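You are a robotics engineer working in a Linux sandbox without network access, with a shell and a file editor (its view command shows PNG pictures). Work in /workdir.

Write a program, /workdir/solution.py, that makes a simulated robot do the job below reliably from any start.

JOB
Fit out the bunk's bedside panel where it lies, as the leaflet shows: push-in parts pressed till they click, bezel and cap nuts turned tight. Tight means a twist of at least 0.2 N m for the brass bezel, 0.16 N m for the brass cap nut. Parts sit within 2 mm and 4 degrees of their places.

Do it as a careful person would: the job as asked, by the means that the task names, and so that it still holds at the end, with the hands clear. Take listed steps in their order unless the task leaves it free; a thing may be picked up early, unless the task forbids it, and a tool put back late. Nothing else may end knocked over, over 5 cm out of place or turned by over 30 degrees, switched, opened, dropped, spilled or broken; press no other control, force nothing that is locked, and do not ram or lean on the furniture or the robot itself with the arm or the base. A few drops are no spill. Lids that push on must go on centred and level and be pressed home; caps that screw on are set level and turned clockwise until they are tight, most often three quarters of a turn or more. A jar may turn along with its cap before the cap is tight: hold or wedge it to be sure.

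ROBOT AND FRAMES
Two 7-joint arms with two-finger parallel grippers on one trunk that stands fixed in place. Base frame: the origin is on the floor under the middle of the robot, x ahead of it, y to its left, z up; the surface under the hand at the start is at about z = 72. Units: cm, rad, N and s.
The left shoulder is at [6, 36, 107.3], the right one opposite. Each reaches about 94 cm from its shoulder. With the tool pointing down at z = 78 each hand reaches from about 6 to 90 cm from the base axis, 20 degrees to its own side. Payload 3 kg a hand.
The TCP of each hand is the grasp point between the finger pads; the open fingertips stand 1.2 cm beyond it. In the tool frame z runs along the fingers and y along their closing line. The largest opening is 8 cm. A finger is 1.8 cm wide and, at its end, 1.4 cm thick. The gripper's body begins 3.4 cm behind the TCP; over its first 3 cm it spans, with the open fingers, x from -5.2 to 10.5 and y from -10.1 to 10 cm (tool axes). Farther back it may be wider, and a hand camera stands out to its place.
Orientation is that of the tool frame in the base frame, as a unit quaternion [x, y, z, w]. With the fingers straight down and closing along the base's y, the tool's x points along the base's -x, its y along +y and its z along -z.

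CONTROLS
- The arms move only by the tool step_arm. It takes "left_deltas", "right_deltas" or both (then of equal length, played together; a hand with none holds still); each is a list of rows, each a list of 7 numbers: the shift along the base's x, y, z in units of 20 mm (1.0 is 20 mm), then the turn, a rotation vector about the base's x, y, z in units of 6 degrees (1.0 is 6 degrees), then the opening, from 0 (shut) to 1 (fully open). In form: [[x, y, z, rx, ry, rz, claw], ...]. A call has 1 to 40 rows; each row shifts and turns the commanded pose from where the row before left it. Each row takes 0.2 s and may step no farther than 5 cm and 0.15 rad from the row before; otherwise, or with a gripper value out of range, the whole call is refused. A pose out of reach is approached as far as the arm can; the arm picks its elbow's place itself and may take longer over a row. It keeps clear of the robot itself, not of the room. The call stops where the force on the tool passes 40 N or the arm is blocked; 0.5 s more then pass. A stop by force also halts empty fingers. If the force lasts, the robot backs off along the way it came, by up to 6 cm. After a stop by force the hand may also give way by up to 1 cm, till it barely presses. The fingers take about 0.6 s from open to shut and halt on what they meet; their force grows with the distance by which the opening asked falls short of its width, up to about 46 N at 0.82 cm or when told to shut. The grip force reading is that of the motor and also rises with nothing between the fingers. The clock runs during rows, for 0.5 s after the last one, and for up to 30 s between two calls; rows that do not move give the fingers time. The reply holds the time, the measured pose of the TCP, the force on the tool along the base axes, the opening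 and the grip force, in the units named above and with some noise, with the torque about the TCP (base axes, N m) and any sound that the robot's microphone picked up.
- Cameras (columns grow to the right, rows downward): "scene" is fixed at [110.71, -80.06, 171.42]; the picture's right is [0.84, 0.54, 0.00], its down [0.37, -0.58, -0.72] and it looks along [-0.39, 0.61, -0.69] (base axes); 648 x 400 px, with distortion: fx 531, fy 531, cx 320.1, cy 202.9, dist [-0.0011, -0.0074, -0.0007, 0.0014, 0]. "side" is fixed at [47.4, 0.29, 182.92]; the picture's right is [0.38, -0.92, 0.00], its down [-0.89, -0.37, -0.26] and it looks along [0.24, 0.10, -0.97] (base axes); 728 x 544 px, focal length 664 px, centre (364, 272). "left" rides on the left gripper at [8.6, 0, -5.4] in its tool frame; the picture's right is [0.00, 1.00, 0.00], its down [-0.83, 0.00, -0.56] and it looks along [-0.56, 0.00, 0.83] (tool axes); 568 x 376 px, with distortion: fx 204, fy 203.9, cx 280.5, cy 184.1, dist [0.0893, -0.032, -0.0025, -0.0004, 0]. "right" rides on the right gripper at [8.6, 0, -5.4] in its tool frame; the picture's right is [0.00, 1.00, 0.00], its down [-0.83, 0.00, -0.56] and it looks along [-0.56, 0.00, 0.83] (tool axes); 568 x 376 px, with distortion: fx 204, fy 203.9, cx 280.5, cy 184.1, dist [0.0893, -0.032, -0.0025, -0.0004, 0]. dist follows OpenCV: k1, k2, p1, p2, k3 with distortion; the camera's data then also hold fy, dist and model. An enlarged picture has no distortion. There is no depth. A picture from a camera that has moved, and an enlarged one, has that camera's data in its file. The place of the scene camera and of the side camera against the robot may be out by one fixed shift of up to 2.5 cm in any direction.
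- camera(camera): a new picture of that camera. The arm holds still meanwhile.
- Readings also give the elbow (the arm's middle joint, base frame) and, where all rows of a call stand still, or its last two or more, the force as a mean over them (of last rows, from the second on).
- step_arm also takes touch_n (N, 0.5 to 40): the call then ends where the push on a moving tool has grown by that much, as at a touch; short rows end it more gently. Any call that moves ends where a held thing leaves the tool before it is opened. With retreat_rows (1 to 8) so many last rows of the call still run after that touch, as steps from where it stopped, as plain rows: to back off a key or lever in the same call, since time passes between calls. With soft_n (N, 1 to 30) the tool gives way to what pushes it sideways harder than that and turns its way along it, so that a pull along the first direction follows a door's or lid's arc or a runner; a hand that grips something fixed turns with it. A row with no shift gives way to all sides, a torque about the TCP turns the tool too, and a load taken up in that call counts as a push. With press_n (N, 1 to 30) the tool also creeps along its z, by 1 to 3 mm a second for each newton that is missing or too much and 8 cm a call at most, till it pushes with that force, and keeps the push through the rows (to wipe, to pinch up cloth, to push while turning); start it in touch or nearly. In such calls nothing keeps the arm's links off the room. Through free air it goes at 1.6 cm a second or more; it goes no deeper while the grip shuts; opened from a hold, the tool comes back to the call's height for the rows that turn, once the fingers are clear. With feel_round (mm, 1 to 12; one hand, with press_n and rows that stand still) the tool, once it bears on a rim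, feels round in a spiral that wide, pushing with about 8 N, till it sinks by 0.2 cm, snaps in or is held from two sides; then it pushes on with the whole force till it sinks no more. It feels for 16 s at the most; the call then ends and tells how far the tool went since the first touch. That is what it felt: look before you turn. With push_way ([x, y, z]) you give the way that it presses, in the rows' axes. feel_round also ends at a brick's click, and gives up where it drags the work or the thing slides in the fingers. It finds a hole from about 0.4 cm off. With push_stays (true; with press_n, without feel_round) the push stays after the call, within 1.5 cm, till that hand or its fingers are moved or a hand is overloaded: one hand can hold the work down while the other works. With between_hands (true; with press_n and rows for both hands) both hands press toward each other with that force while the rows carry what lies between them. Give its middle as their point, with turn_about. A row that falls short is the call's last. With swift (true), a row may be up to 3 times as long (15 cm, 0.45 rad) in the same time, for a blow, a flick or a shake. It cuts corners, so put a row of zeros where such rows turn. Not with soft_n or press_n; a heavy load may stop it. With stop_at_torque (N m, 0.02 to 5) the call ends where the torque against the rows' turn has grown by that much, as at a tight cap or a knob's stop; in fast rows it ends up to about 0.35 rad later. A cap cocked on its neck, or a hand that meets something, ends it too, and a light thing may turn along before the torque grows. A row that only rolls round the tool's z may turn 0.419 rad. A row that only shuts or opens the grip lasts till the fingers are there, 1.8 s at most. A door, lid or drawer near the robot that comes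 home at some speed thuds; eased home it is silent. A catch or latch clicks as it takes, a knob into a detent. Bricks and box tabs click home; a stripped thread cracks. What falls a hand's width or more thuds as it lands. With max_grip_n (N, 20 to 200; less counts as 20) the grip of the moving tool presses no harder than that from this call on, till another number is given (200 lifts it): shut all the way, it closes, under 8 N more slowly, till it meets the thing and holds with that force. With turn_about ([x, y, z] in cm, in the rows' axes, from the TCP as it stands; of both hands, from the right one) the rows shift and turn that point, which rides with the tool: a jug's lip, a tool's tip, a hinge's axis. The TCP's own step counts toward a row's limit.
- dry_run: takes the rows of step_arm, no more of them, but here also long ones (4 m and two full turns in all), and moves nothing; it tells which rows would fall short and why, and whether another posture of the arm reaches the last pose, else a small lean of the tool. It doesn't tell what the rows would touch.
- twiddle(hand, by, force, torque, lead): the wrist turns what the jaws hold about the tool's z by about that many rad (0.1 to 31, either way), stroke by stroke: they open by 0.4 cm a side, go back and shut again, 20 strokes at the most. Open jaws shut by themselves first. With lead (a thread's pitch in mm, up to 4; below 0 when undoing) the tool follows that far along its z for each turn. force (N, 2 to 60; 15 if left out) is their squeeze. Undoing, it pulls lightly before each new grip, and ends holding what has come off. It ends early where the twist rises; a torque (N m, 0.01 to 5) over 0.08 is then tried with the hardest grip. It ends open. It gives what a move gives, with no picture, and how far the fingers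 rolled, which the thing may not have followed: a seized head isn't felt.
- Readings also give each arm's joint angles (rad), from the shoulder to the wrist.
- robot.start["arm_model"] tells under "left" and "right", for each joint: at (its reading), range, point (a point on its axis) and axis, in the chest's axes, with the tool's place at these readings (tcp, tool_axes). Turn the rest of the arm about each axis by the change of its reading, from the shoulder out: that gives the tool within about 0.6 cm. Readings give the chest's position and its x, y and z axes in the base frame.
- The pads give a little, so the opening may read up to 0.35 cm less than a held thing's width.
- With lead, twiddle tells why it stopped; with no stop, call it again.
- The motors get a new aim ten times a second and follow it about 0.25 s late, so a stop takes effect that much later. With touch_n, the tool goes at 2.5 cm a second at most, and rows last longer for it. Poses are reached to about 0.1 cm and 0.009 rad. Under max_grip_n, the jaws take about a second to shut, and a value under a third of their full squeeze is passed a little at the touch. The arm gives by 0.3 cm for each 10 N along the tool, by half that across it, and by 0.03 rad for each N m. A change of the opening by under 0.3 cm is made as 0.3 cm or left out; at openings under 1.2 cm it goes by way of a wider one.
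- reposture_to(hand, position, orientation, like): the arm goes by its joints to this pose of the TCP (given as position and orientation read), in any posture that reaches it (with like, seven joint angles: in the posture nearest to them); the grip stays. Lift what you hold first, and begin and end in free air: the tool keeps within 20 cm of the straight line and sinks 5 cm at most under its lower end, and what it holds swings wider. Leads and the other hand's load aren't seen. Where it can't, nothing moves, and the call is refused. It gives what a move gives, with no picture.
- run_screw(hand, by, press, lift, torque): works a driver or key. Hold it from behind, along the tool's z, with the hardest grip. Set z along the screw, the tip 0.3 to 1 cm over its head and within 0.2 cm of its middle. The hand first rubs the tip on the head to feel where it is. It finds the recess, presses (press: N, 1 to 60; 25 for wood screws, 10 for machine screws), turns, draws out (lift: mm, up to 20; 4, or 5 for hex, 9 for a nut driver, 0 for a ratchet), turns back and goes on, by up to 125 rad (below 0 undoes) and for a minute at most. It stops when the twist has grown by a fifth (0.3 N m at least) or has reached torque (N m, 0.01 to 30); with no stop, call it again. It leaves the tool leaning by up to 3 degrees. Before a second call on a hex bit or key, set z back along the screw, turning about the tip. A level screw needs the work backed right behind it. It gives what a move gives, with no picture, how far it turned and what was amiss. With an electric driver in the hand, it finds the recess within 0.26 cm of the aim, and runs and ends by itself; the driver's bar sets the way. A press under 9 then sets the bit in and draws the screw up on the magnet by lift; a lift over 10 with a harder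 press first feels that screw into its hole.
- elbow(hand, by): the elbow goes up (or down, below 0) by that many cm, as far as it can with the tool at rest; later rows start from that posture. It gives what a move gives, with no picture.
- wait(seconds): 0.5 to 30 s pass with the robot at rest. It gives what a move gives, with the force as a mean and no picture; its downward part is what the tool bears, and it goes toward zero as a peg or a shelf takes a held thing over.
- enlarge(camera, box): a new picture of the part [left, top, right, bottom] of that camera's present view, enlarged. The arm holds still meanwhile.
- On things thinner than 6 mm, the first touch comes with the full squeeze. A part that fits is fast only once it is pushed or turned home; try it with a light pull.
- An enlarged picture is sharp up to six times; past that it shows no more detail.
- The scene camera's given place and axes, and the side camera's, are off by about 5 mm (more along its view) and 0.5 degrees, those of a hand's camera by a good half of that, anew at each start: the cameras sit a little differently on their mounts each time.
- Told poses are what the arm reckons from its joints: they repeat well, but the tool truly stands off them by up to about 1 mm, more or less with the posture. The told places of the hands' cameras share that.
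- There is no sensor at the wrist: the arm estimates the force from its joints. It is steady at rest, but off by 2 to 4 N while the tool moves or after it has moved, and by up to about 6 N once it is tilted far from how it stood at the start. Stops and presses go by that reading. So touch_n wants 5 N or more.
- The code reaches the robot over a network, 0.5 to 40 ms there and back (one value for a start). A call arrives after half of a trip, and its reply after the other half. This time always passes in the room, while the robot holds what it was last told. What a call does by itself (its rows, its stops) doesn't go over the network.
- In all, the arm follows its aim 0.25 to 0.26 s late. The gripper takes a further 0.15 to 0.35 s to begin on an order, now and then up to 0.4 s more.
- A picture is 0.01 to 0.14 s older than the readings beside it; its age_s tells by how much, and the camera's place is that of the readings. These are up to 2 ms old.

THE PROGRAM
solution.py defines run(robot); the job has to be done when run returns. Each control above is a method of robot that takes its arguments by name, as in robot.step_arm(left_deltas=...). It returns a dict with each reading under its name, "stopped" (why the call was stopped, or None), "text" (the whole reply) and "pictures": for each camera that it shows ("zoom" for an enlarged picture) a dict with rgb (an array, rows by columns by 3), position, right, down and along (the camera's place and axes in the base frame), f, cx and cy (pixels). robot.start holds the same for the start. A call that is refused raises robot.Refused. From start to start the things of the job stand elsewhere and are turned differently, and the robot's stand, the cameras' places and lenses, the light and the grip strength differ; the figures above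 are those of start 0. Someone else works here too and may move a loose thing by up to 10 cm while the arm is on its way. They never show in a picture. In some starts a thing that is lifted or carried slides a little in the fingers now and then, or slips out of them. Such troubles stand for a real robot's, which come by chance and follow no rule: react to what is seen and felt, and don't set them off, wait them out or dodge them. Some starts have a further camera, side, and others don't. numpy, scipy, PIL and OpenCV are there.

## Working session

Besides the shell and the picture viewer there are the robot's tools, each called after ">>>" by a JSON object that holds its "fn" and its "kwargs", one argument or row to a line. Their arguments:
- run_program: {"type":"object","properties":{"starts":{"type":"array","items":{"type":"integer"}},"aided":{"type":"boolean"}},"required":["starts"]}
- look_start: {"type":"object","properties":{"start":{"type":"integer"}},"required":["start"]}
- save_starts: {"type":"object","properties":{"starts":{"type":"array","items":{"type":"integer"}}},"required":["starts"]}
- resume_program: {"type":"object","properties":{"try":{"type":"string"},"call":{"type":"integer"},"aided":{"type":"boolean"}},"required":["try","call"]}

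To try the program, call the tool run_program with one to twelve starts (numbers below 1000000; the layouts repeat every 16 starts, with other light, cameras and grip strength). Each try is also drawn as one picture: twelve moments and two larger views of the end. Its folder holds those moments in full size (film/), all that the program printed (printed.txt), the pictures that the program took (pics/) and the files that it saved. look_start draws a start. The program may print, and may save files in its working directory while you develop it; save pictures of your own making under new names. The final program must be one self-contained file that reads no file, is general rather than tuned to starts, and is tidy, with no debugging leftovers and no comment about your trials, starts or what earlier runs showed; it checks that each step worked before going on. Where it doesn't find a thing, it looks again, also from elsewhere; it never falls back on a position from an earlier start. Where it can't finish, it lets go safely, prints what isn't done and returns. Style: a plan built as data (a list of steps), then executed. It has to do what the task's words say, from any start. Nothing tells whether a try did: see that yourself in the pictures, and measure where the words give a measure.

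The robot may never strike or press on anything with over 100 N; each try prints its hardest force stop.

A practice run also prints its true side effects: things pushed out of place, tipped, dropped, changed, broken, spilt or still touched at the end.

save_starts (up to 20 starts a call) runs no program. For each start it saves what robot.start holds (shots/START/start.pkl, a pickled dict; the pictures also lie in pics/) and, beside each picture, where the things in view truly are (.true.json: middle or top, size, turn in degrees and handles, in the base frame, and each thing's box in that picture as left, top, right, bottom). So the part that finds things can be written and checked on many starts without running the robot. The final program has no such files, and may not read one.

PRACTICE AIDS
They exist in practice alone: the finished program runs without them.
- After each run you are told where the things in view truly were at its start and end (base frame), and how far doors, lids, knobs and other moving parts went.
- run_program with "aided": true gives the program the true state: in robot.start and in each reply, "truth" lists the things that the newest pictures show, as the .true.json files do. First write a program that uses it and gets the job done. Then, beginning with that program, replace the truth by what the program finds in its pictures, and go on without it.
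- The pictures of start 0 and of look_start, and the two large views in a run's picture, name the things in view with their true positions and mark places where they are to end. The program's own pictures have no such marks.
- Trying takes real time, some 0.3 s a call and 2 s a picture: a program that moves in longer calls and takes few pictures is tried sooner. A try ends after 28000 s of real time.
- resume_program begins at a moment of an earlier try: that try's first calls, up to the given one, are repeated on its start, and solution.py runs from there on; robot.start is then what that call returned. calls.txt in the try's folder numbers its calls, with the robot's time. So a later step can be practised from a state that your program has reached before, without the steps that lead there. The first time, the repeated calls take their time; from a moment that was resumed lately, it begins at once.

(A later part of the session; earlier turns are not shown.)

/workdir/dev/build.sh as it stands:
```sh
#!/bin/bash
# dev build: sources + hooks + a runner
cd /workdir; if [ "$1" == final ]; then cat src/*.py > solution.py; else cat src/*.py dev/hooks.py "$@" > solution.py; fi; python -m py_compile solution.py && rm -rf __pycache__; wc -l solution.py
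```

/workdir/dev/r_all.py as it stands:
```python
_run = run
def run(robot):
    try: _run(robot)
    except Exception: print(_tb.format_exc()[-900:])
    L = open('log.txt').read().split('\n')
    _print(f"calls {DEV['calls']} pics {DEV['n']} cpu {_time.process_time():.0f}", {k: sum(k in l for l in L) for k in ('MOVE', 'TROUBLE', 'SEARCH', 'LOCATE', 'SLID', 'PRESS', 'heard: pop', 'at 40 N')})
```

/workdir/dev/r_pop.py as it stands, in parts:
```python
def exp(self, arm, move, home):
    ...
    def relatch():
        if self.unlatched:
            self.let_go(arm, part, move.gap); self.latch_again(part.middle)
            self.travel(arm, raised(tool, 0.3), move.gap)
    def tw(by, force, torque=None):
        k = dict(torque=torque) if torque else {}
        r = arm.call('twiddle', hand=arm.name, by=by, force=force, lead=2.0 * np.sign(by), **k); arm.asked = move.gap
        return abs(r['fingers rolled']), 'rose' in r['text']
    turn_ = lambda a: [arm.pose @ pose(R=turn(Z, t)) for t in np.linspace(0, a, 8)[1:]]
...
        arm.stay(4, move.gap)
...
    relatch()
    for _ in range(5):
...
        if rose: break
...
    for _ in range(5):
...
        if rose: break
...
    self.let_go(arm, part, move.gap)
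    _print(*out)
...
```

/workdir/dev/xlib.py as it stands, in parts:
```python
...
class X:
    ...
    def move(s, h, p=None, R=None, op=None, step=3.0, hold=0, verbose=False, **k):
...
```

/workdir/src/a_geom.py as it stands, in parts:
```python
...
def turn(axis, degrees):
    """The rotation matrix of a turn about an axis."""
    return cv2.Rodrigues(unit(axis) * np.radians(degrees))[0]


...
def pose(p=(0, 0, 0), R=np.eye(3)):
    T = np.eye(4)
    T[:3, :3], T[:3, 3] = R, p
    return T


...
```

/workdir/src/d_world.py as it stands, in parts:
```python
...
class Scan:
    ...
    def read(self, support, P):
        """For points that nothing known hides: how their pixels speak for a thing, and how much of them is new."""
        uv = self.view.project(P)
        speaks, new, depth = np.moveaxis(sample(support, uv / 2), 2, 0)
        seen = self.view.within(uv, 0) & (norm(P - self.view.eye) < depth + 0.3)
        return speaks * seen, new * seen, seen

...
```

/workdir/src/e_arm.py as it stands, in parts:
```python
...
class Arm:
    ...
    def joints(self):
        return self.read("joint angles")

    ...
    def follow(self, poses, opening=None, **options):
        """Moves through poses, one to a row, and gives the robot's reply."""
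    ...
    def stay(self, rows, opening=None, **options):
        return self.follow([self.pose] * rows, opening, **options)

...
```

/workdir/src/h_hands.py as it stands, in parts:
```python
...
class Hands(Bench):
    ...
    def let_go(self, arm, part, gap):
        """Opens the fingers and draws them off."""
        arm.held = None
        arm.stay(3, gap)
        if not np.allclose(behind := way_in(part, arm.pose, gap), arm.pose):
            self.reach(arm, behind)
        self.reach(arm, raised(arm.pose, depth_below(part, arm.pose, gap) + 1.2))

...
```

>>> {"fn": "run_program", "kwargs": {
  "starts": [151,153,157,159,160,161]
}}

```text
start 151: the program ran to its end; ended at 861 s after 243 calls; force stops 0; side effects: none; picture: runs/056_start151/film.png
truly, at the start (base frame, cm): opal lens middle [90.5, 35.6, 72.6], turned -49.0 degrees; ledge board middle [83.4, 38.5, 74.9], turned -90.0 degrees; book bar middle [56.3, 9.1, 72.5], turned -92.0 degrees; light can middle [61.7, 50.2, 73.9], turned -112.0 degrees; lamp module middle [56.4, 24.5, 73.4], turned -96.0 degrees; brass bezel middle [62.0, 34.3, 73.5], turned -172.0 degrees; mounting frame middle [59.0, -43.2, 73.7], turned 33.0 degrees; rocker insert middle [57.9, -23.0, 72.8], turned -9.0 degrees; charging insert middle [70.1, -38.4, 73.0], turned 12.0 degrees; dimmer insert middle [60.2, -33.4, 73.2], turned -153.0 degrees; switch cover middle [78.8, -39.0, 72.6], turned -90.0 degrees; dimmer knob middle [62.9, -25.7, 72.8], turned 148.0 degrees; left ledge bracket middle [75.9, 43.5, 76.7], turned -90.0 degrees; brass cap nut middle [56.2, -11.7, 72.9], turned 126.0 degrees; right ledge bracket middle [75.9, 33.5, 76.7], turned -90.0 degrees; brass cap nut middle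 [63.2, -20.6, 72.9], turned 144.0 degrees
truly, at the end (base frame, cm): opal lens middle [76.8, 17.1, 77.5], turned -159.0 degrees; ledge board middle [83.4, 38.5, 74.9], turned -90.0 degrees; book bar middle [56.3, 9.1, 72.5], turned -92.0 degrees; light can middle [76.9, 17.1, 74.6], turned 136.0 degrees; lamp module middle [76.9, 17.1, 76.1], turned 129.0 degrees; brass bezel middle [76.9, 17.1, 76.9], turned 94.0 degrees; mounting frame middle [59.0, -43.2, 73.7], turned 33.0 degrees; rocker insert middle [57.9, -23.0, 72.8], turned -9.0 degrees; charging insert middle [70.1, -38.4, 73.0], turned 12.0 degrees; dimmer insert middle [60.2, -33.4, 73.2], turned -153.0 degrees; switch cover middle [78.8, -39.0, 72.6], turned -90.0 degrees; dimmer knob middle [62.9, -25.7, 72.8], turned 148.0 degrees; left ledge bracket middle [75.9, 43.5, 76.7], turned -90.0 degrees; brass cap nut middle [56.2, -11.7, 72.9], turned 126.0 degrees; right ledge bracket middle [75.9, 33.5, 76.7], turned -90.0 degrees; brass cap nut middle [63.2, -20.6, 72.9], turned 144.0 degrees
enter:0 f5:1 (undo 0) own:0 (undo 0) short:0 (undo 0) f20:0 (undo 0) f5:0 tight:0 True
calls 243 pics 64 cpu 96 {'MOVE': 6, 'TROUBLE': 1, 'SEARCH': 0, 'LOCATE': 1, 'SLID': 0, 'PRESS': 0, 'heard: pop': 1, 'at 40 N': 0}

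start 153: the program ran to its end; ended at 838 s after 249 calls; force stops 0; side effects: none; picture: runs/056_start153/film.png
truly, at the start (base frame, cm): opal lens middle [91.7, 24.6, 72.6], turned -176.0 degrees; ledge board middle [83.4, 23.5, 74.9], turned -90.0 degrees; book bar middle [55.1, -6.4, 72.5], turned -102.0 degrees; light can middle [78.7, 40.5, 73.9], turned -103.0 degrees; lamp module middle [62.1, 27.1, 73.4], turned 116.0 degrees; brass bezel middle [65.0, 36.9, 73.5], turned -101.0 degrees; mounting frame middle [56.6, -35.1, 73.7], turned -91.0 degrees; rocker insert middle [75.9, -60.5, 72.8], turned -18.0 degrees; charging insert middle [92.9, -36.1, 73.0], turned -144.0 degrees; dimmer insert middle [83.7, -53.4, 73.2], turned -38.0 degrees; switch cover middle [65.0, -39.5, 72.6], turned -94.0 degrees; dimmer knob middle [75.0, -50.3, 72.8], turned -61.0 degrees; left ledge bracket middle [75.9, 28.5, 76.7], turned -90.0 degrees; brass cap nut middle [73.7, -45.2, 72.9], turned -99.0 degrees; right ledge bracket middle [75.9, 18.5, 76.7], turned -90.0 degrees; brass cap nut middle [65.0, -29.9, 72.9], turned 68.0 degrees
truly, at the end (base frame, cm): opal lens middle [76.9, 2.1, 77.4], turned -79.0 degrees; ledge board middle [66.0, 20.3, 74.5], turned 60.0 degrees; book bar middle [55.1, -6.4, 72.5], turned -102.0 degrees; light can middle [76.9, 2.1, 74.6], turned 99.0 degrees; lamp module middle [76.9, 2.1, 76.1], turned 67.0 degrees; brass bezel middle [76.9, 2.1, 76.9], turned -167.0 degrees; mounting frame middle [56.6, -35.1, 73.7], turned -91.0 degrees; rocker insert middle [75.9, -60.5, 72.8], turned -18.0 degrees; charging insert middle [92.9, -36.1, 73.0], turned -144.0 degrees; dimmer insert middle [83.7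, -53.4, 73.2], turned -38.0 degrees; switch cover middle [65.0, -39.5, 72.6], turned -94.0 degrees; dimmer knob middle [75.0, -50.3, 72.8], turned -61.0 degrees; left ledge bracket middle [75.9, 28.5, 76.7], turned -90.0 degrees; brass cap nut middle [73.7, -45.2, 72.9], turned -99.0 degrees; right ledge bracket middle [75.9, 18.5, 76.7], turned -90.0 degrees; brass cap nut middle [65.0, -29.9, 72.9], turned 68.0 degrees
enter:0 f5:1 (undo 0) own:0 (undo 0) short:0 (undo 0) f20:0 (undo 0) f5:0 tight:0 True
calls 249 pics 65 cpu 95 {'MOVE': 6, 'TROUBLE': 0, 'SEARCH': 0, 'LOCATE': 0, 'SLID': 0, 'PRESS': 0, 'heard: pop': 1, 'at 40 N': 0}

start 157: the program ran to its end; ended at 764 s after 213 calls; force stops 0; side effects: none; picture: runs/056_start157/film.png
truly, at the start (base frame, cm): opal lens middle [60.3, 45.2, 72.6], turned 104.0 degrees; ledge board middle [83.4, 28.5, 74.9], turned -90.0 degrees; book bar middle [55.8, -7.3, 72.5], turned -101.0 degrees; light can middle [56.3, 14.1, 73.9], turned -85.0 degrees; lamp module middle [66.5, 25.2, 73.4], turned 121.0 degrees; brass bezel middle [57.5, 24.6, 73.5], turned -71.0 degrees; mounting frame middle [56.3, -27.6, 73.7], turned -92.0 degrees; rocker insert middle [75.1, -42.6, 72.8], turned 62.0 degrees; charging insert middle [81.6, -49.4, 73.0], turned 178.0 degrees; dimmer insert middle [57.7, -50.1, 73.2], turned -31.0 degrees; switch cover middle [91.4, -30.0, 72.6], turned 178.0 degrees; dimmer knob middle [56.9, -40.6, 72.8], turned 3.0 degrees; left ledge bracket middle [75.9, 33.5, 76.7], turned -90.0 degrees; brass cap nut middle [64.7, -47.9, 72.9], turned 44.0 degrees; right ledge bracket middle [75.9, 23.5, 76.7], turned -90.0 degrees; brass cap nut middle [72.9, -26.9,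 72.9], turned 169.0 degrees
truly, at the end (base frame, cm): opal lens middle [76.8, 7.0, 77.4], turned 128.0 degrees; ledge board middle [83.4, 28.5, 74.9], turned -90.0 degrees; book bar middle [55.8, -7.3, 72.5], turned -101.0 degrees; light can middle [76.9, 7.0, 74.6], turned -167.0 degrees; lamp module middle [76.9, 7.0, 76.1], turned 42.0 degrees; brass bezel middle [76.9, 7.0, 76.9], turned 59.0 degrees; mounting frame middle [56.3, -27.6, 73.7], turned -92.0 degrees; rocker insert middle [75.1, -42.6, 72.8], turned 62.0 degrees; charging insert middle [81.6, -49.4, 73.0], turned 178.0 degrees; dimmer insert middle [57.7, -50.1, 73.2], turned -31.0 degrees; switch cover middle [91.4, -30.0, 72.6], turned 178.0 degrees; dimmer knob middle [56.9, -40.6, 72.8], turned 3.0 degrees; left ledge bracket middle [75.9, 33.5, 76.7], turned -90.0 degrees; brass cap nut middle [64.7, -47.9, 72.9], turned 44.0 degrees; right ledge bracket middle [75.9, 23.5, 76.7], turned -90.0 degrees; brass cap nut middle [72.9, -26.9, 72.9], turned 169.0 degrees
enter:0 f5:0 (undo 1) own:0 (undo 0) short:0 (undo 0) f20:1 (undo 0) f5:0 tight:0 True
calls 213 pics 57 cpu 74 {'MOVE': 4, 'TROUBLE': 0, 'SEARCH': 0, 'LOCATE': 0, 'SLID': 0, 'PRESS': 0, 'heard: pop': 2, 'at 40 N': 0}

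start 159: the program ran to its end; ended at 843 s after 239 calls; force stops 1, the hardest at 45 N; side effects: none; picture: runs/056_start159/film.png
truly, at the start (base frame, cm): opal lens middle [60.8, 40.8, 72.6], turned 168.0 degrees; ledge board middle [83.4, 33.5, 74.9], turned -90.0 degrees; book bar middle [56.0, -2.7, 72.5], turned -82.0 degrees; light can middle [60.4, 51.9, 73.9], turned -115.0 degrees; lamp module middle [68.0, 39.9, 73.4], turned -25.0 degrees; brass bezel middle [59.1, 29.6, 73.5], turned 32.0 degrees; mounting frame middle [57.5, -28.3, 73.7], turned -170.0 degrees; rocker insert middle [56.6, -44.7, 72.8], turned 36.0 degrees; charging insert middle [70.0, -24.5, 73.0], turned -59.0 degrees; dimmer insert middle [58.5, -39.0, 73.2], turned 179.0 degrees; switch cover middle [90.7, -28.3, 72.6], turned 104.0 degrees; dimmer knob middle [53.3, -19.1, 72.8], turned 67.0 degrees; left ledge bracket middle [75.9, 38.5, 76.7], turned -90.0 degrees; brass cap nut middle [82.3, -37.1, 72.9], turned -91.0 degrees; right ledge bracket middle [75.9, 28.5, 76.7], turned -90.0 degrees; brass cap nut middle [74.8, -49.5, 72.9], turned 152.0 degrees
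truly, at the end (base frame, cm): opal lens middle [76.9, 12.1, 77.4], turned 67.0 degrees; ledge board middle [83.4, 33.5, 74.9], turned -90.0 degrees; book bar middle [56.0, -2.7, 72.5], turned -82.0 degrees; light can middle [76.9, 12.1, 74.6], turned 110.0 degrees; lamp module middle [76.9, 12.1, 76.1], turned 143.0 degrees; brass bezel middle [76.9, 12.1, 76.9], turned -52.0 degrees; mounting frame middle [57.5, -28.3, 73.7], turned -170.0 degrees; rocker insert middle [56.6, -44.7, 72.8], turned 36.0 degrees; charging insert middle [70.0, -24.5, 73.0], turned -59.0 degrees; dimmer insert middle [58.5, -39.0, 73.2], turned 179.0 degrees; switch cover middle [90.7, -28.3, 72.6], turned 104.0 degrees; dimmer knob middle [53.3, -19.1, 72.8], turned 67.0 degrees; left ledge bracket middle [75.9, 38.5, 76.7], turned -90.0 degrees; brass cap nut middle [82.3, -37.1, 72.9], turned -91.0 degrees; right ledge bracket middle [75.9, 28.5, 76.7], turned -90.0 degrees; brass cap nut middle [74.8, -49.5, 72.9], turned 152.0 degrees
enter:0 f5:0 (undo 1) own:0 (undo 0) short:0 (undo 0) f20:0 (undo 0) f5:0 tight:0 True
calls 239 pics 69 cpu 100 {'MOVE': 5, 'TROUBLE': 1, 'SEARCH': 0, 'LOCATE': 1, 'SLID': 0, 'PRESS': 0, 'heard: pop': 1, 'at 40 N': 0}

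start 160: the program ran to its end; ended at 763 s after 221 calls; force stops 0; side effects: none; picture: runs/056_start160/film.png
truly, at the start (base frame, cm): opal lens middle [58.6, 42.6, 72.6], turned -104.0 degrees; ledge board middle [83.4, 38.5, 74.9], turned -90.0 degrees; book bar middle [56.7, 7.1, 72.5], turned 81.0 degrees; light can middle [67.7, 53.1, 73.9], turned -85.0 degrees; lamp module middle [90.2, 36.6, 73.4], turned 118.0 degrees; brass bezel middle [58.5, 33.9, 73.5], turned -46.0 degrees; mounting frame middle [63.4, -19.8, 73.7], turned 95.0 degrees; rocker insert middle [88.7, -9.1, 72.8], turned 8.0 degrees; charging insert middle [56.7, -28.8, 73.0], turned 135.0 degrees; dimmer insert middle [87.4, -22.7, 73.2], turned 33.0 degrees; switch cover middle [65.4, -34.6, 72.6], turned -88.0 degrees; dimmer knob middle [56.8, -36.3, 72.8], turned 116.0 degrees; left ledge bracket middle [75.9, 43.5, 76.7], turned -90.0 degrees; brass cap nut middle [85.6, -29.9, 72.9], turned 103.0 degrees; right ledge bracket middle [75.9, 33.5, 76.7], turned -90.0 degrees; brass cap nut middle [55.3, -9.9, 72.9], turned 173.0 degrees
truly, at the end (base frame, cm): opal lens middle [76.9, 17.2, 77.5], turned 136.0 degrees; ledge board middle [83.4, 38.5, 74.9], turned -90.0 degrees; book bar middle [56.7, 7.1, 72.5], turned 81.0 degrees; light can middle [76.9, 17.1, 74.6], turned -160.0 degrees; lamp module middle [76.9, 17.1, 76.1], turned 46.0 degrees; brass bezel middle [76.9, 17.1, 76.9], turned -102.0 degrees; mounting frame middle [63.4, -19.8, 73.7], turned 95.0 degrees; rocker insert middle [88.7, -9.1, 72.8], turned 8.0 degrees; charging insert middle [56.7, -28.8, 73.0], turned 135.0 degrees; dimmer insert middle [87.4, -22.7, 73.2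], turned 33.0 degrees; switch cover middle [65.4, -34.6, 72.6], turned -88.0 degrees; dimmer knob middle [56.8, -36.3, 72.8], turned 116.0 degrees; left ledge bracket middle [75.9, 43.5, 76.7], turned -90.0 degrees; brass cap nut middle [85.6, -29.9, 72.9], turned 103.0 degrees; right ledge bracket middle [75.9, 33.5, 76.7], turned -90.0 degrees; brass cap nut middle [55.3, -9.9, 72.9], turned 173.0 degrees
enter:0 f5:1 (undo 0) own:0 (undo 0) short:0 (undo 0) f20:0 (undo 0) f5:0 tight:0 True
calls 221 pics 59 cpu 78 {'MOVE': 4, 'TROUBLE': 0, 'SEARCH': 0, 'LOCATE': 0, 'SLID': 0, 'PRESS': 1, 'heard: pop': 1, 'at 40 N': 0}

start 161: the program ran to its end; ended at 872 s after 262 calls; force stops 0; side effects: none; picture: runs/056_start161/film.png
truly, at the start (base frame, cm): opal lens middle [58.5, 49.0, 72.6], turned -79.0 degrees; ledge board middle [83.4, 48.5, 74.9], turned -90.0 degrees; book bar middle [55.5, 16.1, 72.5], turned -84.0 degrees; light can middle [61.8, 40.4, 73.9], turned -118.0 degrees; lamp module middle [67.8, 55.6, 73.4], turned 9.0 degrees; brass bezel middle [93.2, 45.5, 73.5], turned 28.0 degrees; mounting frame middle [57.5, -14.7, 73.7], turned 84.0 degrees; rocker insert middle [65.1, -35.4, 72.8], turned 107.0 degrees; charging insert middle [73.0, -19.3, 73.0], turned 87.0 degrees; dimmer insert middle [64.4, -29.3, 73.2], turned -94.0 degrees; switch cover middle [68.6, -9.4, 72.6], turned -122.0 degrees; dimmer knob middle [64.3, -20.4, 72.8], turned 38.0 degrees; left ledge bracket middle [75.9, 53.5, 76.7], turned -90.0 degrees; brass cap nut middle [69.0, -25.6, 72.9], turned -91.0 degrees; right ledge bracket middle [75.9, 43.5, 76.7], turned -90.0 degrees; brass cap nut middle [59.7, -4.9, 72.9], turned -109.0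 degrees
truly, at the end (base frame, cm): opal lens middle [76.9, 27.1, 77.4], turned -143.0 degrees; ledge board middle [83.4, 48.5, 74.9], turned -90.0 degrees; book bar middle [55.5, 16.1, 72.5], turned -84.0 degrees; light can middle [76.9, 27.0, 74.6], turned -105.0 degrees; lamp module middle [76.9, 27.0, 76.1], turned 11.0 degrees; brass bezel middle [76.9, 27.0, 76.9], turned -28.0 degrees; mounting frame middle [57.5, -14.7, 73.7], turned 84.0 degrees; rocker insert middle [65.1, -35.4, 72.8], turned 107.0 degrees; charging insert middle [73.0, -19.3, 73.0], turned 87.0 degrees; dimmer insert middle [64.4, -29.3, 73.2], turned -94.0 degrees; switch cover middle [68.6, -9.4, 72.6], turned -122.0 degrees; dimmer knob middle [64.3, -20.4, 72.8], turned 38.0 degrees; left ledge bracket middle [75.9, 53.5, 76.7], turned -90.0 degrees; brass cap nut middle [69.0, -25.6, 72.9], turned -91.0 degrees; right ledge bracket middle [75.9, 43.5, 76.7], turned -90.0 degrees; brass cap nut middle [59.7, -4.9, 72.9], turned -109.0 degrees
enter:0 f5:0 (undo 1) own:0 (undo 1) short:0 (undo 0) f20:0 (undo 0) f5:0 tight:0 True
calls 262 pics 65 cpu 94 {'MOVE': 6, 'TROUBLE': 1, 'SEARCH': 0, 'LOCATE': 1, 'SLID': 0, 'PRESS': 1, 'heard: pop': 2, 'at 40 N': 0}
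```

```bash
cd /workdir; ls runs | tail -2; awk '/^=== STEP 9/{p=1} p' runs/056_start151/log.txt | grep -A9 -m1 -E "step7  ->" | cut -c1-175
python - <<'E'
s=open('/workdir/dev/r_pop.py').read()
a=s.index("    def own(left):"); b=s.index("    self.let_go(arm, part, move.gap)\n    _print")
s=s[:a]+'''    turn_ = lambda a: [arm.pose @ pose(R=turn(Z, t)) for t in np.linspace(0, a, 8)[1:]]
    pops = lambda: self.catches.count(False)
    def stroke(a):
        before = arm.joints[6]
        r = arm.follow(turn_(a), 0.0, press_n=10, soft_n=3, push_way=[0, 0, -1], stop_at_torque=0.3)
        return r['stopped']
    total, stop = 75, stroke(75)
    for i in range(10):
        out.append(f"s{pops()}")
        if stop or self.unlatched: break
        arm.stay(4, move.gap)
        arm.follow(turn_(-150), move.gap)
        arm.stay(7, 0.0, max_grip_n=20, soft_n=3)
        out.append(f"g{pops()}")
        stop = stroke(150); total += 150
    out.append(f"total {total} stop {stop} z {arm.pose[2, 3] - tool[2, 3]:.2f}")
    arm.stay(2, max_grip_n=200)
    relatch()
    for _ in range(5):
        got, rose = tw(31, 20, 0.3); relatch(); out.append(f"tw{got:.1f}:{pops()}")
        if rose: break
    tw(-10, 20); out.append(f"undo:{pops()}"); relatch()
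    for _ in range(5):
        got, rose = tw(31, 20, 0.3); relatch()
        if rose: break
    out.append(f"end:{pops()}")
'''+s[b:]
open('/workdir/dev/r_pop.py','w').write(s)
E
dev/build.sh dev/r_pop.py dev/r_all.py
```

```text
056_start160
056_start161
   #202 457s l step7  -> [76.89 16.91 77.51] y-44.8 t0.2 r0.4 w6.72 F[-0.2  0.5 -2.2] M[-0.19 -0.03 -0.06] 
   #203 460s l step6 {'max_grip_n': 20, 'soft_n': 3} -> [76.89 16.92 77.48] y-45.2 t0.3 r0.4 w5.77 F[-0.1  0.9 -1.6] M[-0.15 -0.02 -0.05] 
   #204 462s l step7 {'press_n': 8, 'soft_n': 3, 'push_way': [0, 0, -1]} -> [76.88 16.94 77.41] y164.7 t-0.6 r0.2 w5.77 F[-0.3 -1.   7.1] M[-0.23  0.09  0.15] 
   #205 464s l step4  -> [76.88 16.94 77.42] y164.7 t-0.6 r0.3 w6.79 F[ 0.  -0.9 -0.1] M[ 0.05 -0.02  0.16] 
   #206 466s l step7  -> [76.78 16.91 76.93] y-120.0 t-0.0 r0.2 w6.79 F[-0.4  0.7 -0.8] M[-0.08 -0.01  0.05] 
   #207 467s l step2 {'max_grip_n': 200} -> [76.77 16.96 77.48] y-120.3 t0.1 r0.1 w6.79 F[-1.1  1.8 -0.8] M[-0.24 -0.08 -0.11] 
   #208 468s l step3  -> [76.78 16.95 77.49] y-120.3 t-0.0 r0.2 w6.79 F[-1.1  1.8 -0.7] M[-0.22 -0.1  -0.1 ] 
   #209 470s l step7  -> [76.79 16.93 77.54] y-44.9 t0.2 r0.2 w6.79 F[-1.1 -0.6 -1.5] M[ 0.07 -0.01  0.07] 
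   #210 472s l step6 {'max_grip_n': 20, 'soft_n': 3} -> [76.78 17.01 77.59] y-44.8 t0.2 r0.2 w5.77 F[0.  0.7 1.7] M[-0.06  0.15 -0.02] 
   #211 475s l step7 {'press_n': 8, 'soft_n': 3, 'push_way': [0, 0, -1]} -> [77.   16.89 77.52] y165.1 t-0.2 r0.1 w5.77 F[ 5.1 -0.4  8.1] M[-0.41  0.31  0.08] 
2572 solution.py
```

>>> {"fn": "run_program", "kwargs": {
  "starts": [151,153,157,159,160]
}}

```text
start 151: the program ran to its end; ended at 498 s after 197 calls; force stops 0; side effects: none; picture: runs/057_start151/film.png
truly, at the start (base frame, cm): opal lens middle [90.5, 35.6, 72.6], turned -49.0 degrees; ledge board middle [83.4, 38.5, 74.9], turned -90.0 degrees; book bar middle [56.3, 9.1, 72.5], turned -92.0 degrees; light can middle [61.7, 50.2, 73.9], turned -112.0 degrees; lamp module middle [56.4, 24.5, 73.4], turned -96.0 degrees; brass bezel middle [62.0, 34.3, 73.5], turned -172.0 degrees; mounting frame middle [59.0, -43.2, 73.7], turned 33.0 degrees; rocker insert middle [57.9, -23.0, 72.8], turned -9.0 degrees; charging insert middle [70.1, -38.4, 73.0], turned 12.0 degrees; dimmer insert middle [60.2, -33.4, 73.2], turned -153.0 degrees; switch cover middle [78.8, -39.0, 72.6], turned -90.0 degrees; dimmer knob middle [62.9, -25.7, 72.8], turned 148.0 degrees; left ledge bracket middle [75.9, 43.5, 76.7], turned -90.0 degrees; brass cap nut middle [56.2, -11.7, 72.9], turned 126.0 degrees; right ledge bracket middle [75.9, 33.5, 76.7], turned -90.0 degrees; brass cap nut middle [63.2, -20.6, 72.9], turned 144.0 degrees
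truly, at the end (base frame, cm): opal lens middle [76.9, 17.2, 77.5], turned -147.0 degrees; ledge board middle [83.4, 38.5, 74.9], turned -90.0 degrees; book bar middle [56.3, 9.1, 72.5], turned -92.0 degrees; light can middle [76.9, 17.1, 74.6], turned -163.0 degrees; lamp module middle [76.9, 17.1, 76.1], turned 143.0 degrees; brass bezel middle [76.9, 17.1, 76.9], turned 57.0 degrees; mounting frame middle [59.0, -43.2, 73.7], turned 33.0 degrees; rocker insert middle [57.9, -23.0, 72.8], turned -9.0 degrees; charging insert middle [70.1, -38.4, 73.0], turned 12.0 degrees; dimmer insert middle [60.2, -33.4, 73.2], turned -153.0 degrees; switch cover middle [78.8, -39.0, 72.6], turned -90.0 degrees; dimmer knob middle [62.9, -25.7, 72.8], turned 148.0 degrees; left ledge bracket middle [75.9, 43.5, 76.7], turned -90.0 degrees; brass cap nut middle [56.2, -11.7, 72.9], turned 126.0 degrees; right ledge bracket middle [75.9, 33.5, 76.7], turned -90.0 degrees; brass cap nut middle [63.2, -20.6, 72.9], turned 144.0 degrees
enter:1 s1 total 75 stop None z 0.41 tw17.0:1 undo:1 end:1
calls 197 pics 59 cpu 74 {'MOVE': 5, 'TROUBLE': 0, 'SEARCH': 0, 'LOCATE': 0, 'SLID': 0, 'PRESS': 1, 'heard: pop': 1, 'at 40 N': 0}

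start 153: the program ran to its end; ended at 543 s after 212 calls; force stops 0; side effects: none; picture: runs/057_start153/film.png
truly, at the start (base frame, cm): opal lens middle [91.7, 24.6, 72.6], turned -176.0 degrees; ledge board middle [83.4, 23.5, 74.9], turned -90.0 degrees; book bar middle [55.1, -6.4, 72.5], turned -102.0 degrees; light can middle [78.7, 40.5, 73.9], turned -103.0 degrees; lamp module middle [62.1, 27.1, 73.4], turned 116.0 degrees; brass bezel middle [65.0, 36.9, 73.5], turned -101.0 degrees; mounting frame middle [56.6, -35.1, 73.7], turned -91.0 degrees; rocker insert middle [75.9, -60.5, 72.8], turned -18.0 degrees; charging insert middle [92.9, -36.1, 73.0], turned -144.0 degrees; dimmer insert middle [83.7, -53.4, 73.2], turned -38.0 degrees; switch cover middle [65.0, -39.5, 72.6], turned -94.0 degrees; dimmer knob middle [75.0, -50.3, 72.8], turned -61.0 degrees; left ledge bracket middle [75.9, 28.5, 76.7], turned -90.0 degrees; brass cap nut middle [73.7, -45.2, 72.9], turned -99.0 degrees; right ledge bracket middle [75.9, 18.5, 76.7], turned -90.0 degrees; brass cap nut middle [65.0, -29.9, 72.9], turned 68.0 degrees
truly, at the end (base frame, cm): opal lens middle [77.0, 2.1, 77.5], turned -59.0 degrees; ledge board middle [66.0, 20.4, 74.5], turned 60.0 degrees; book bar middle [55.1, -6.4, 72.5], turned -102.0 degrees; light can middle [77.0, 2.1, 74.6], turned 105.0 degrees; lamp module middle [77.0, 2.1, 76.2], turned -33.0 degrees; brass bezel middle [77.0, 2.1, 76.9], turned -176.0 degrees; mounting frame middle [56.6, -35.1, 73.7], turned -91.0 degrees; rocker insert middle [75.9, -60.5, 72.8], turned -18.0 degrees; charging insert middle [92.9, -36.1, 73.0], turned -144.0 degrees; dimmer insert middle [83.7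, -53.4, 73.2], turned -38.0 degrees; switch cover middle [65.0, -39.5, 72.6], turned -94.0 degrees; dimmer knob middle [75.0, -50.3, 72.8], turned -61.0 degrees; left ledge bracket middle [75.9, 28.5, 76.7], turned -90.0 degrees; brass cap nut middle [73.7, -45.2, 72.9], turned -99.0 degrees; right ledge bracket middle [75.9, 18.5, 76.7], turned -90.0 degrees; brass cap nut middle [65.0, -29.9, 72.9], turned 68.0 degrees
enter:0 s1 total 75 stop None z 0.36 tw17.5:1 undo:1 end:1
calls 212 pics 64 cpu 87 {'MOVE': 6, 'TROUBLE': 0, 'SEARCH': 0, 'LOCATE': 0, 'SLID': 0, 'PRESS': 0, 'heard: pop': 1, 'at 40 N': 0}

start 157: the program ran to its end; ended at 1016 s after 212 calls; force stops 1, the hardest at 44 N; side effects: none; picture: runs/057_start157/film.png
truly, at the start (base frame, cm): opal lens middle [60.3, 45.2, 72.6], turned 104.0 degrees; ledge board middle [83.4, 28.5, 74.9], turned -90.0 degrees; book bar middle [55.8, -7.3, 72.5], turned -101.0 degrees; light can middle [56.3, 14.1, 73.9], turned -85.0 degrees; lamp module middle [66.5, 25.2, 73.4], turned 121.0 degrees; brass bezel middle [57.5, 24.6, 73.5], turned -71.0 degrees; mounting frame middle [56.3, -27.6, 73.7], turned -92.0 degrees; rocker insert middle [75.1, -42.6, 72.8], turned 62.0 degrees; charging insert middle [81.6, -49.4, 73.0], turned 178.0 degrees; dimmer insert middle [57.7, -50.1, 73.2], turned -31.0 degrees; switch cover middle [91.4, -30.0, 72.6], turned 178.0 degrees; dimmer knob middle [56.9, -40.6, 72.8], turned 3.0 degrees; left ledge bracket middle [75.9, 33.5, 76.7], turned -90.0 degrees; brass cap nut middle [64.7, -47.9, 72.9], turned 44.0 degrees; right ledge bracket middle [75.9, 23.5, 76.7], turned -90.0 degrees; brass cap nut middle [72.9, -26.9, 72.9],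 turned 169.0 degrees
truly, at the end (base frame, cm): opal lens middle [76.9, 7.0, 77.6], turned -161.0 degrees; ledge board middle [83.4, 28.5, 74.9], turned -90.0 degrees; book bar middle [55.8, -7.3, 72.5], turned -101.0 degrees; light can middle [76.9, 6.9, 74.7], turned -104.0 degrees; lamp module middle [76.9, 6.9, 76.2], turned 109.0 degrees; brass bezel middle [76.9, 6.9, 77.4], turned -58.0 degrees; mounting frame middle [56.3, -27.6, 73.7], turned -92.0 degrees; rocker insert middle [75.1, -42.6, 72.8], turned 62.0 degrees; charging insert middle [81.6, -49.4, 73.0], turned 178.0 degrees; dimmer insert middle [57.7, -50.1, 73.2], turned -31.0 degrees; switch cover middle [91.4, -30.0, 72.6], turned 178.0 degrees; dimmer knob middle [56.9, -40.6, 72.8], turned 3.0 degrees; left ledge bracket middle [75.9, 33.5, 76.7], turned -90.0 degrees; brass cap nut middle [64.7, -47.9, 72.9], turned 44.0 degrees; right ledge bracket middle [75.9, 23.5, 76.7], turned -90.0 degrees; brass cap nut middle [72.9, -26.9, 72.9], turned 169.0 degrees
enter:0 s0 total 75 stop stopped in row 3 (left hand): the torque grew by the amount asked; the commanded pose is now the measured one z 0.62 tw16.2:0 tw15.7:0 tw15.7:0 tw15.7:0 tw15.7:0 undo:0 end:0
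calls 212 pics 67 cpu 88 {'MOVE': 5, 'TROUBLE': 1, 'SEARCH': 0, 'LOCATE': 1, 'SLID': 0, 'PRESS': 1, 'heard: pop': 1, 'at 40 N': 0}

start 159: the program ran to its end; ended at 519 s after 197 calls; force stops 0; side effects: none; picture: runs/057_start159/film.png
truly, at the start (base frame, cm): opal lens middle [60.8, 40.8, 72.6], turned 168.0 degrees; ledge board middle [83.4, 33.5, 74.9], turned -90.0 degrees; book bar middle [56.0, -2.7, 72.5], turned -82.0 degrees; light can middle [60.4, 51.9, 73.9], turned -115.0 degrees; lamp module middle [68.0, 39.9, 73.4], turned -25.0 degrees; brass bezel middle [59.1, 29.6, 73.5], turned 32.0 degrees; mounting frame middle [57.5, -28.3, 73.7], turned -170.0 degrees; rocker insert middle [56.6, -44.7, 72.8], turned 36.0 degrees; charging insert middle [70.0, -24.5, 73.0], turned -59.0 degrees; dimmer insert middle [58.5, -39.0, 73.2], turned 179.0 degrees; switch cover middle [90.7, -28.3, 72.6], turned 104.0 degrees; dimmer knob middle [53.3, -19.1, 72.8], turned 67.0 degrees; left ledge bracket middle [75.9, 38.5, 76.7], turned -90.0 degrees; brass cap nut middle [82.3, -37.1, 72.9], turned -91.0 degrees; right ledge bracket middle [75.9, 28.5, 76.7], turned -90.0 degrees; brass cap nut middle [74.8, -49.5, 72.9], turned 152.0 degrees
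truly, at the end (base frame, cm): opal lens middle [77.0, 12.0, 77.5], turned -158.0 degrees; ledge board middle [83.4, 33.5, 74.9], turned -90.0 degrees; book bar middle [56.0, -2.7, 72.5], turned -82.0 degrees; light can middle [76.9, 12.0, 74.6], turned -156.0 degrees; lamp module middle [77.0, 12.0, 76.1], turned -27.0 degrees; brass bezel middle [76.9, 12.0, 76.9], turned -69.0 degrees; mounting frame middle [57.5, -28.3, 73.7], turned -170.0 degrees; rocker insert middle [56.6, -44.7, 72.8], turned 36.0 degrees; charging insert middle [70.0, -24.5, 73.0], turned -59.0 degrees; dimmer insert middle [58.5, -39.0, 73.2], turned 179.0 degrees; switch cover middle [90.7, -28.3, 72.6], turned 104.0 degrees; dimmer knob middle [53.3, -19.1, 72.8], turned 67.0 degrees; left ledge bracket middle [75.9, 38.5, 76.7], turned -90.0 degrees; brass cap nut middle [82.3, -37.1, 72.9], turned -91.0 degrees; right ledge bracket middle [75.9, 28.5, 76.7], turned -90.0 degrees; brass cap nut middle [74.8, -49.5, 72.9], turned 152.0 degrees
enter:0 s1 total 75 stop stopped in row 7 (left hand): the torque grew by the amount asked; the commanded pose is now the measured one z 0.49 tw17.6:1 undo:1 end:1
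calls 197 pics 67 cpu 92 {'MOVE': 5, 'TROUBLE': 1, 'SEARCH': 0, 'LOCATE': 1, 'SLID': 0, 'PRESS': 0, 'heard: pop': 1, 'at 40 N': 0}

start 160: the program ran to its end; ended at 418 s after 188 calls; force stops 1, the hardest at 40 N; side effects: none; picture: runs/057_start160/film.png
truly, at the start (base frame, cm): opal lens middle [58.6, 42.6, 72.6], turned -104.0 degrees; ledge board middle [83.4, 38.5, 74.9], turned -90.0 degrees; book bar middle [56.7, 7.1, 72.5], turned 81.0 degrees; light can middle [67.7, 53.1, 73.9], turned -85.0 degrees; lamp module middle [90.2, 36.6, 73.4], turned 118.0 degrees; brass bezel middle [58.5, 33.9, 73.5], turned -46.0 degrees; mounting frame middle [63.4, -19.8, 73.7], turned 95.0 degrees; rocker insert middle [88.7, -9.1, 72.8], turned 8.0 degrees; charging insert middle [56.7, -28.8, 73.0], turned 135.0 degrees; dimmer insert middle [87.4, -22.7, 73.2], turned 33.0 degrees; switch cover middle [65.4, -34.6, 72.6], turned -88.0 degrees; dimmer knob middle [56.8, -36.3, 72.8], turned 116.0 degrees; left ledge bracket middle [75.9, 43.5, 76.7], turned -90.0 degrees; brass cap nut middle [85.6, -29.9, 72.9], turned 103.0 degrees; right ledge bracket middle [75.9, 33.5, 76.7], turned -90.0 degrees; brass cap nut middle [55.3, -9.9, 72.9], turned 173.0 degrees
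truly, at the end (base frame, cm): opal lens middle [76.8, 17.0, 77.4], turned -160.0 degrees; ledge board middle [83.4, 38.5, 74.9], turned -90.0 degrees; book bar middle [56.7, 7.1, 72.5], turned 81.0 degrees; light can middle [76.9, 16.9, 74.6], turned 145.0 degrees; lamp module middle [76.9, 16.9, 76.1], turned 50.0 degrees; brass bezel middle [76.9, 16.9, 76.9], turned -130.0 degrees; mounting frame middle [63.4, -19.8, 73.7], turned 95.0 degrees; rocker insert middle [88.7, -9.1, 72.8], turned 8.0 degrees; charging insert middle [56.7, -28.8, 73.0], turned 135.0 degrees; dimmer insert middle [87.4, -22.7, 73.2], turned 33.0 degrees; switch cover middle [65.4, -34.6, 72.6], turned -88.0 degrees; dimmer knob middle [56.8, -36.3, 72.8], turned 116.0 degrees; left ledge bracket middle [75.9, 43.5, 76.7], turned -90.0 degrees; brass cap nut middle [85.6, -29.9, 72.9], turned 103.0 degrees; right ledge bracket middle [75.9, 33.5, 76.7], turned -90.0 degrees; brass cap nut middle [55.3, -9.9, 72.9], turned 173.0 degrees
enter:0 s0 g0 s0 g0 s1 total 375 stop None z -0.80 tw11.9:1 undo:2 end:2
calls 188 pics 58 cpu 72 {'MOVE': 4, 'TROUBLE': 0, 'SEARCH': 0, 'LOCATE': 0, 'SLID': 0, 'PRESS': 1, 'heard: pop': 2, 'at 40 N': 1}
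```

```bash
cd /workdir; grep -nE "^=== STEP|heard|TROUBLE|^MOVE|PRESS|FITTED|seated|entered" runs/057_start157/log.txt | sed -E "s/np.float64//; s/0000000000000004//; s/'push_way': \[0, 0, -1\]//" | cut -c1-230 | head -40
```

```text
114:=== STEP 1 light can cpu52
115:MOVE light can l g[0.  0.  4.1] w4.60 | [56.31 14.12 76.11] y30.0 t-0.2 r0.0 -> SEAT [77.    7.02 76.84] y-180.0 t-0.0 r0.0 cost 6.1
141:      entered [ 4.91 10.48 -2.24] tilt0.3 room True home [76.94  7.07 76.87] y-180.0 t0.3 r0.2
144:   #82 170s l step21 {'press_n': 25, , 'soft_n': 6} -> [76.88  7.02 76.62] y177.8 t-0.2 r-0.0 w4.55 F[-0.8 -1.1 21.8] M[ 0.24 -0.03 -1.11] heard: snap
155:      seated True [ 5.  10.5 -2.4] tilt0.0 [True]
156:FITTED True
158:=== STEP 5 lamp module cpu56
159:MOVE lamp module l g[-0.   0.   3.1] w4.00 | [66.49 25.2  75.1 ] y30.0 t-0.0 r-0.0 -> SEAT [77.    7.02 77.84] y-180.0 t-0.0 r0.0 cost 6.2
184:      entered [ 4.96 10.55  0.22] tilt0.2 room True home [76.82  7.1  77.8 ] y-179.9 t0.3 r0.1
187:   #107 214s l step21 {'press_n': 25, , 'soft_n': 6} -> [77.08  7.08 77.69] y178.7 t-0.0 r0.1 w3.83 F[ 2.   0.4 23.6] M[ 0.2  -0.03 -0.37] heard: snap
198:      seated True [ 5.  10.5 -0.4] tilt0.0 [True]
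199:FITTED True
201:=== STEP 7 opal lens cpu60
202:MOVE opal lens l g[0.   0.   1.55] w4.60 | [60.32 45.35 73.52] y-75.0 t0.1 r-0.0 -> SEAT [77.    7.02 78.29] y-180.0 t-0.0 r0.0 cost 6.8
228:      entered [ 4.86 10.53  1.76] tilt0.1 room True home [76.96  7.07 78.29] y-179.9 t0.1 r-0.2
243:      seated True [ 5.  10.5  1.6] tilt0.0 []
244:FITTED True
246:=== STEP 9 brass bezel cpu64
247:MOVE brass bezel l g[0.  0.  1.8] w5.80 | [57.53 24.67 73.81] y-105.0 t0.0 r-0.0 -> SEAT [77.    7.02 77.24] y-180.0 t-0.0 r0.0 cost 6.4
273:      entered [ 4.89 10.59  0.84] tilt0.1 room True home [76.82  7.1  77.27] y-179.8 t0.2 r-0.2
275:   #159 284s l step7 {'press_n': 10, 'soft_n': 3, , 'stop_at_torque': 0.3} -> [76.79  7.6  77.38] y108.2 t1.2 r0.3 w5.61 F[-0.1  1.2 -1.1] M[0.05 0.13 0.02] left hand out of reach, approached as far as the arm can: row 7 (row 
280:PRESS opal lens
283:TROUBLE in press_home : the left arm fell short of a pose
303:MOVE brass bezel l g[-0.  -0.   1.8] w5.80 | [77.02  7.04 77.93] y-17.4 t-0.3 r0.0 -> SEAT [77.    7.02 77.24] y-180.0 t-0.0 r0.0 cost 6.8
330:      entered [ 5.17 10.5   0.98] tilt0.1 room True home [77.22  7.07 77.21] y-179.9 t0.0 r0.2
348:FITTED True
```

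```bash
cd /workdir; sed -n '275,286p;330,348p' runs/057_start157/log.txt | grep -v "  fit" | sed -E "s/np.float64//; s/0000000000000004//; s/'push_way': \[0, 0, -1\]//; s/\{'hand[^}]*\}//" | cut -c1-330 | head -24; sed -n 275p runs/057_start157/log.txt | cut -c200-700
```

```text
   #159 284s l step7 {'press_n': 10, 'soft_n': 3, , 'stop_at_torque': 0.3} -> [76.79  7.6  77.38] y108.2 t1.2 r0.3 w5.61 F[-0.1  1.2 -1.1] M[0.05 0.13 0.02] left hand out of reach, approached as far as the arm can: row 7 (row 7: joint 7 at its end (1 is at the shoulder); short by 0.0 cm and 0.017 rad)|heard: pop|stopped in row 7
   #160 285s l step2 {'max_grip_n': 200} -> [76.78  7.6  77.36] y108.2 t1.2 r0.1 w5.61 F[-0.5  0.5 -2.1] M[0.12 0.14 0.02] 
      let go at [ 5.  10.5  0.3] tilt0.0
   #161 286s l step3  -> [76.86  7.56 77.38] y108.2 t1.2 r0.1 w6.80 F[-0.5 -0.3  0.4] M[ 0.05 -0.06 -0.08] 
   #162 288s l step3  -> [76.81  7.58 80.85] y108.2 t1.2 r0.1 w6.80 F[-1.6  0.8 -2.4] M[ 0.03 -0.26 -0.07] 
PRESS opal lens
   #163 290s l step23  -> [76.1   9.45 81.39] y103.8 t0.8 r0.5 w7.99 F[-0.3 -1.1  0.4] M[ 0.14 -0.11  0.01] left hand out of reach, approached as far as the arm can: row 2 (row 2: joint 7 at its end (1 is at the shoulder); short by 0.8 cm and 0.035 rad)
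   #164 290s l step21  -> [76.04  9.52 81.51] y103.3 t0.9 r0.4 w7.99 F[ 0.3 -0.8 -0.2] M[ 0.23 -0.15 -0.06] left hand out of reach, approached as far as the arm can: row 1 (row 1: joint 7 at its end (1 is at the shoulder); short by 2.8 cm and 0.122 rad)
TROUBLE in press_home : the left arm fell short of a pose
RECOVER
   #165 293s l step10  -> [76.03  9.53 81.5 ] y103.3 t0.9 r0.4 w7.99 F[ 0.3 -0.7 -0.4] M[ 0.23 -0.16 -0.06] 
   #166 294s l step3  -> [76.03  9.53 81.5 ] y103.3 t0.9 r0.4 w7.99 F[ 0.4 -0.7 -0.4] M[ 0.23 -0.14 -0.07] 
      entered [ 5.17 10.5   0.98] tilt0.1 room True home [77.22  7.07 77.21] y-179.9 t0.0 r0.2
   #197 361s l step2 {'max_grip_n': 200} -> [77.14  7.01 77.88] y-179.7 t-0.2 r0.3 w5.68 F[-2.9  0.8  1.5] M[ 0.08 -0.23 -0.09] 
   #198 362s l step7 {'press_n': 10, 'soft_n': 3, , 'stop_at_torque': 0.3} -> [77.14  6.99 77.86] y159.6 t-0.6 r0.2 w5.68 F[-1.7  0.4  1.6] M[0.04 0.06 0.01] stopped in row 3 (left hand): the torque grew by the amount asked; the commanded pose is now the measured one
   #199 363s l step2 {'max_grip_n': 200} -> [77.13  6.99 77.86] y159.6 t-0.6 r0.1 w5.68 F[-1.3  0.4  1.5] M[0.05 0.05 0.01] 
   #200 424s l twid0  -> [76.98  7.03 77.89] y129.4 t-0.4 r0.8 w7.23 F[-0.4  0.6  1.4] M[-0.01  0.23  0.11] fingers rolled: 16.232|strokes: 6
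   #201 489s l twid0  -> [77.03  7.11 77.97] y129.1 t-0.1 r0.6 w7.10 F[ 0.1  0.6 -1.8] M[0.07 0.06 0.15] fingers rolled: 15.708|strokes: 6
   #202 553s l twid0  -> [76.97  7.09 78.11] y128.4 t-0.6 r-0.1 w7.10 F[ 0.5  0.8 -0.1] M[ 0.02 -0.18 -0.07] fingers rolled: 15.708|strokes: 6
   #203 617s l twid0  -> [76.87  7.05 78.24] y128.6 t0.1 r0.0 w7.10 F[-0.4  0.4 -0.2] M[0.09 0.02 0.06] fingers rolled: 15.708|strokes: 6
   #204 681s l twid0  -> [76.91  7.08 78.2 ] y128.3 t-0.0 r-0.3 w7.10 F[ 0.1 -0.8 -1.4] M[0.16 0.02 0.17] fingers rolled: 15.708|strokes: 6
   #205 691s l twid0  -> [76.94  7.08 78.69] y78.2 t0.2 r0.0 w5.58 F[-1.6  2.2 -2.6] M[-0.22 -0.08 -0.13] fingers rolled: -5.411|strokes: 2|stopped: it has come off its thread and is still held
   #206 758s l twid0  -> [76.94  6.98 78.59] y128.0 t-0.3 r-0.4 w7.13 F[0.2 0.2 0.6] M[ 0.05 -0.02  0.05] fingers rolled: 21.118|strokes: 7
   #207 822s l twid0  -> [76.85  7.07 78.78] y127.5 t-0.5 r0.3 w7.19 F[-0.4 -0.2 -1.3] M[ 0.05  0.11 -0.03] fingers rolled: 15.708|strokes: 6
ch, approached as far as the arm can: row 7 (row 7: joint 7 at its end (1 is at the shoulder); short by 0.0 cm and 0.017 rad)|heard: pop|stopped in row 7 (left hand): the force on the tool passed its limit at 44 N (the readings are from after the stop); the commanded pose is now the measured one
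```

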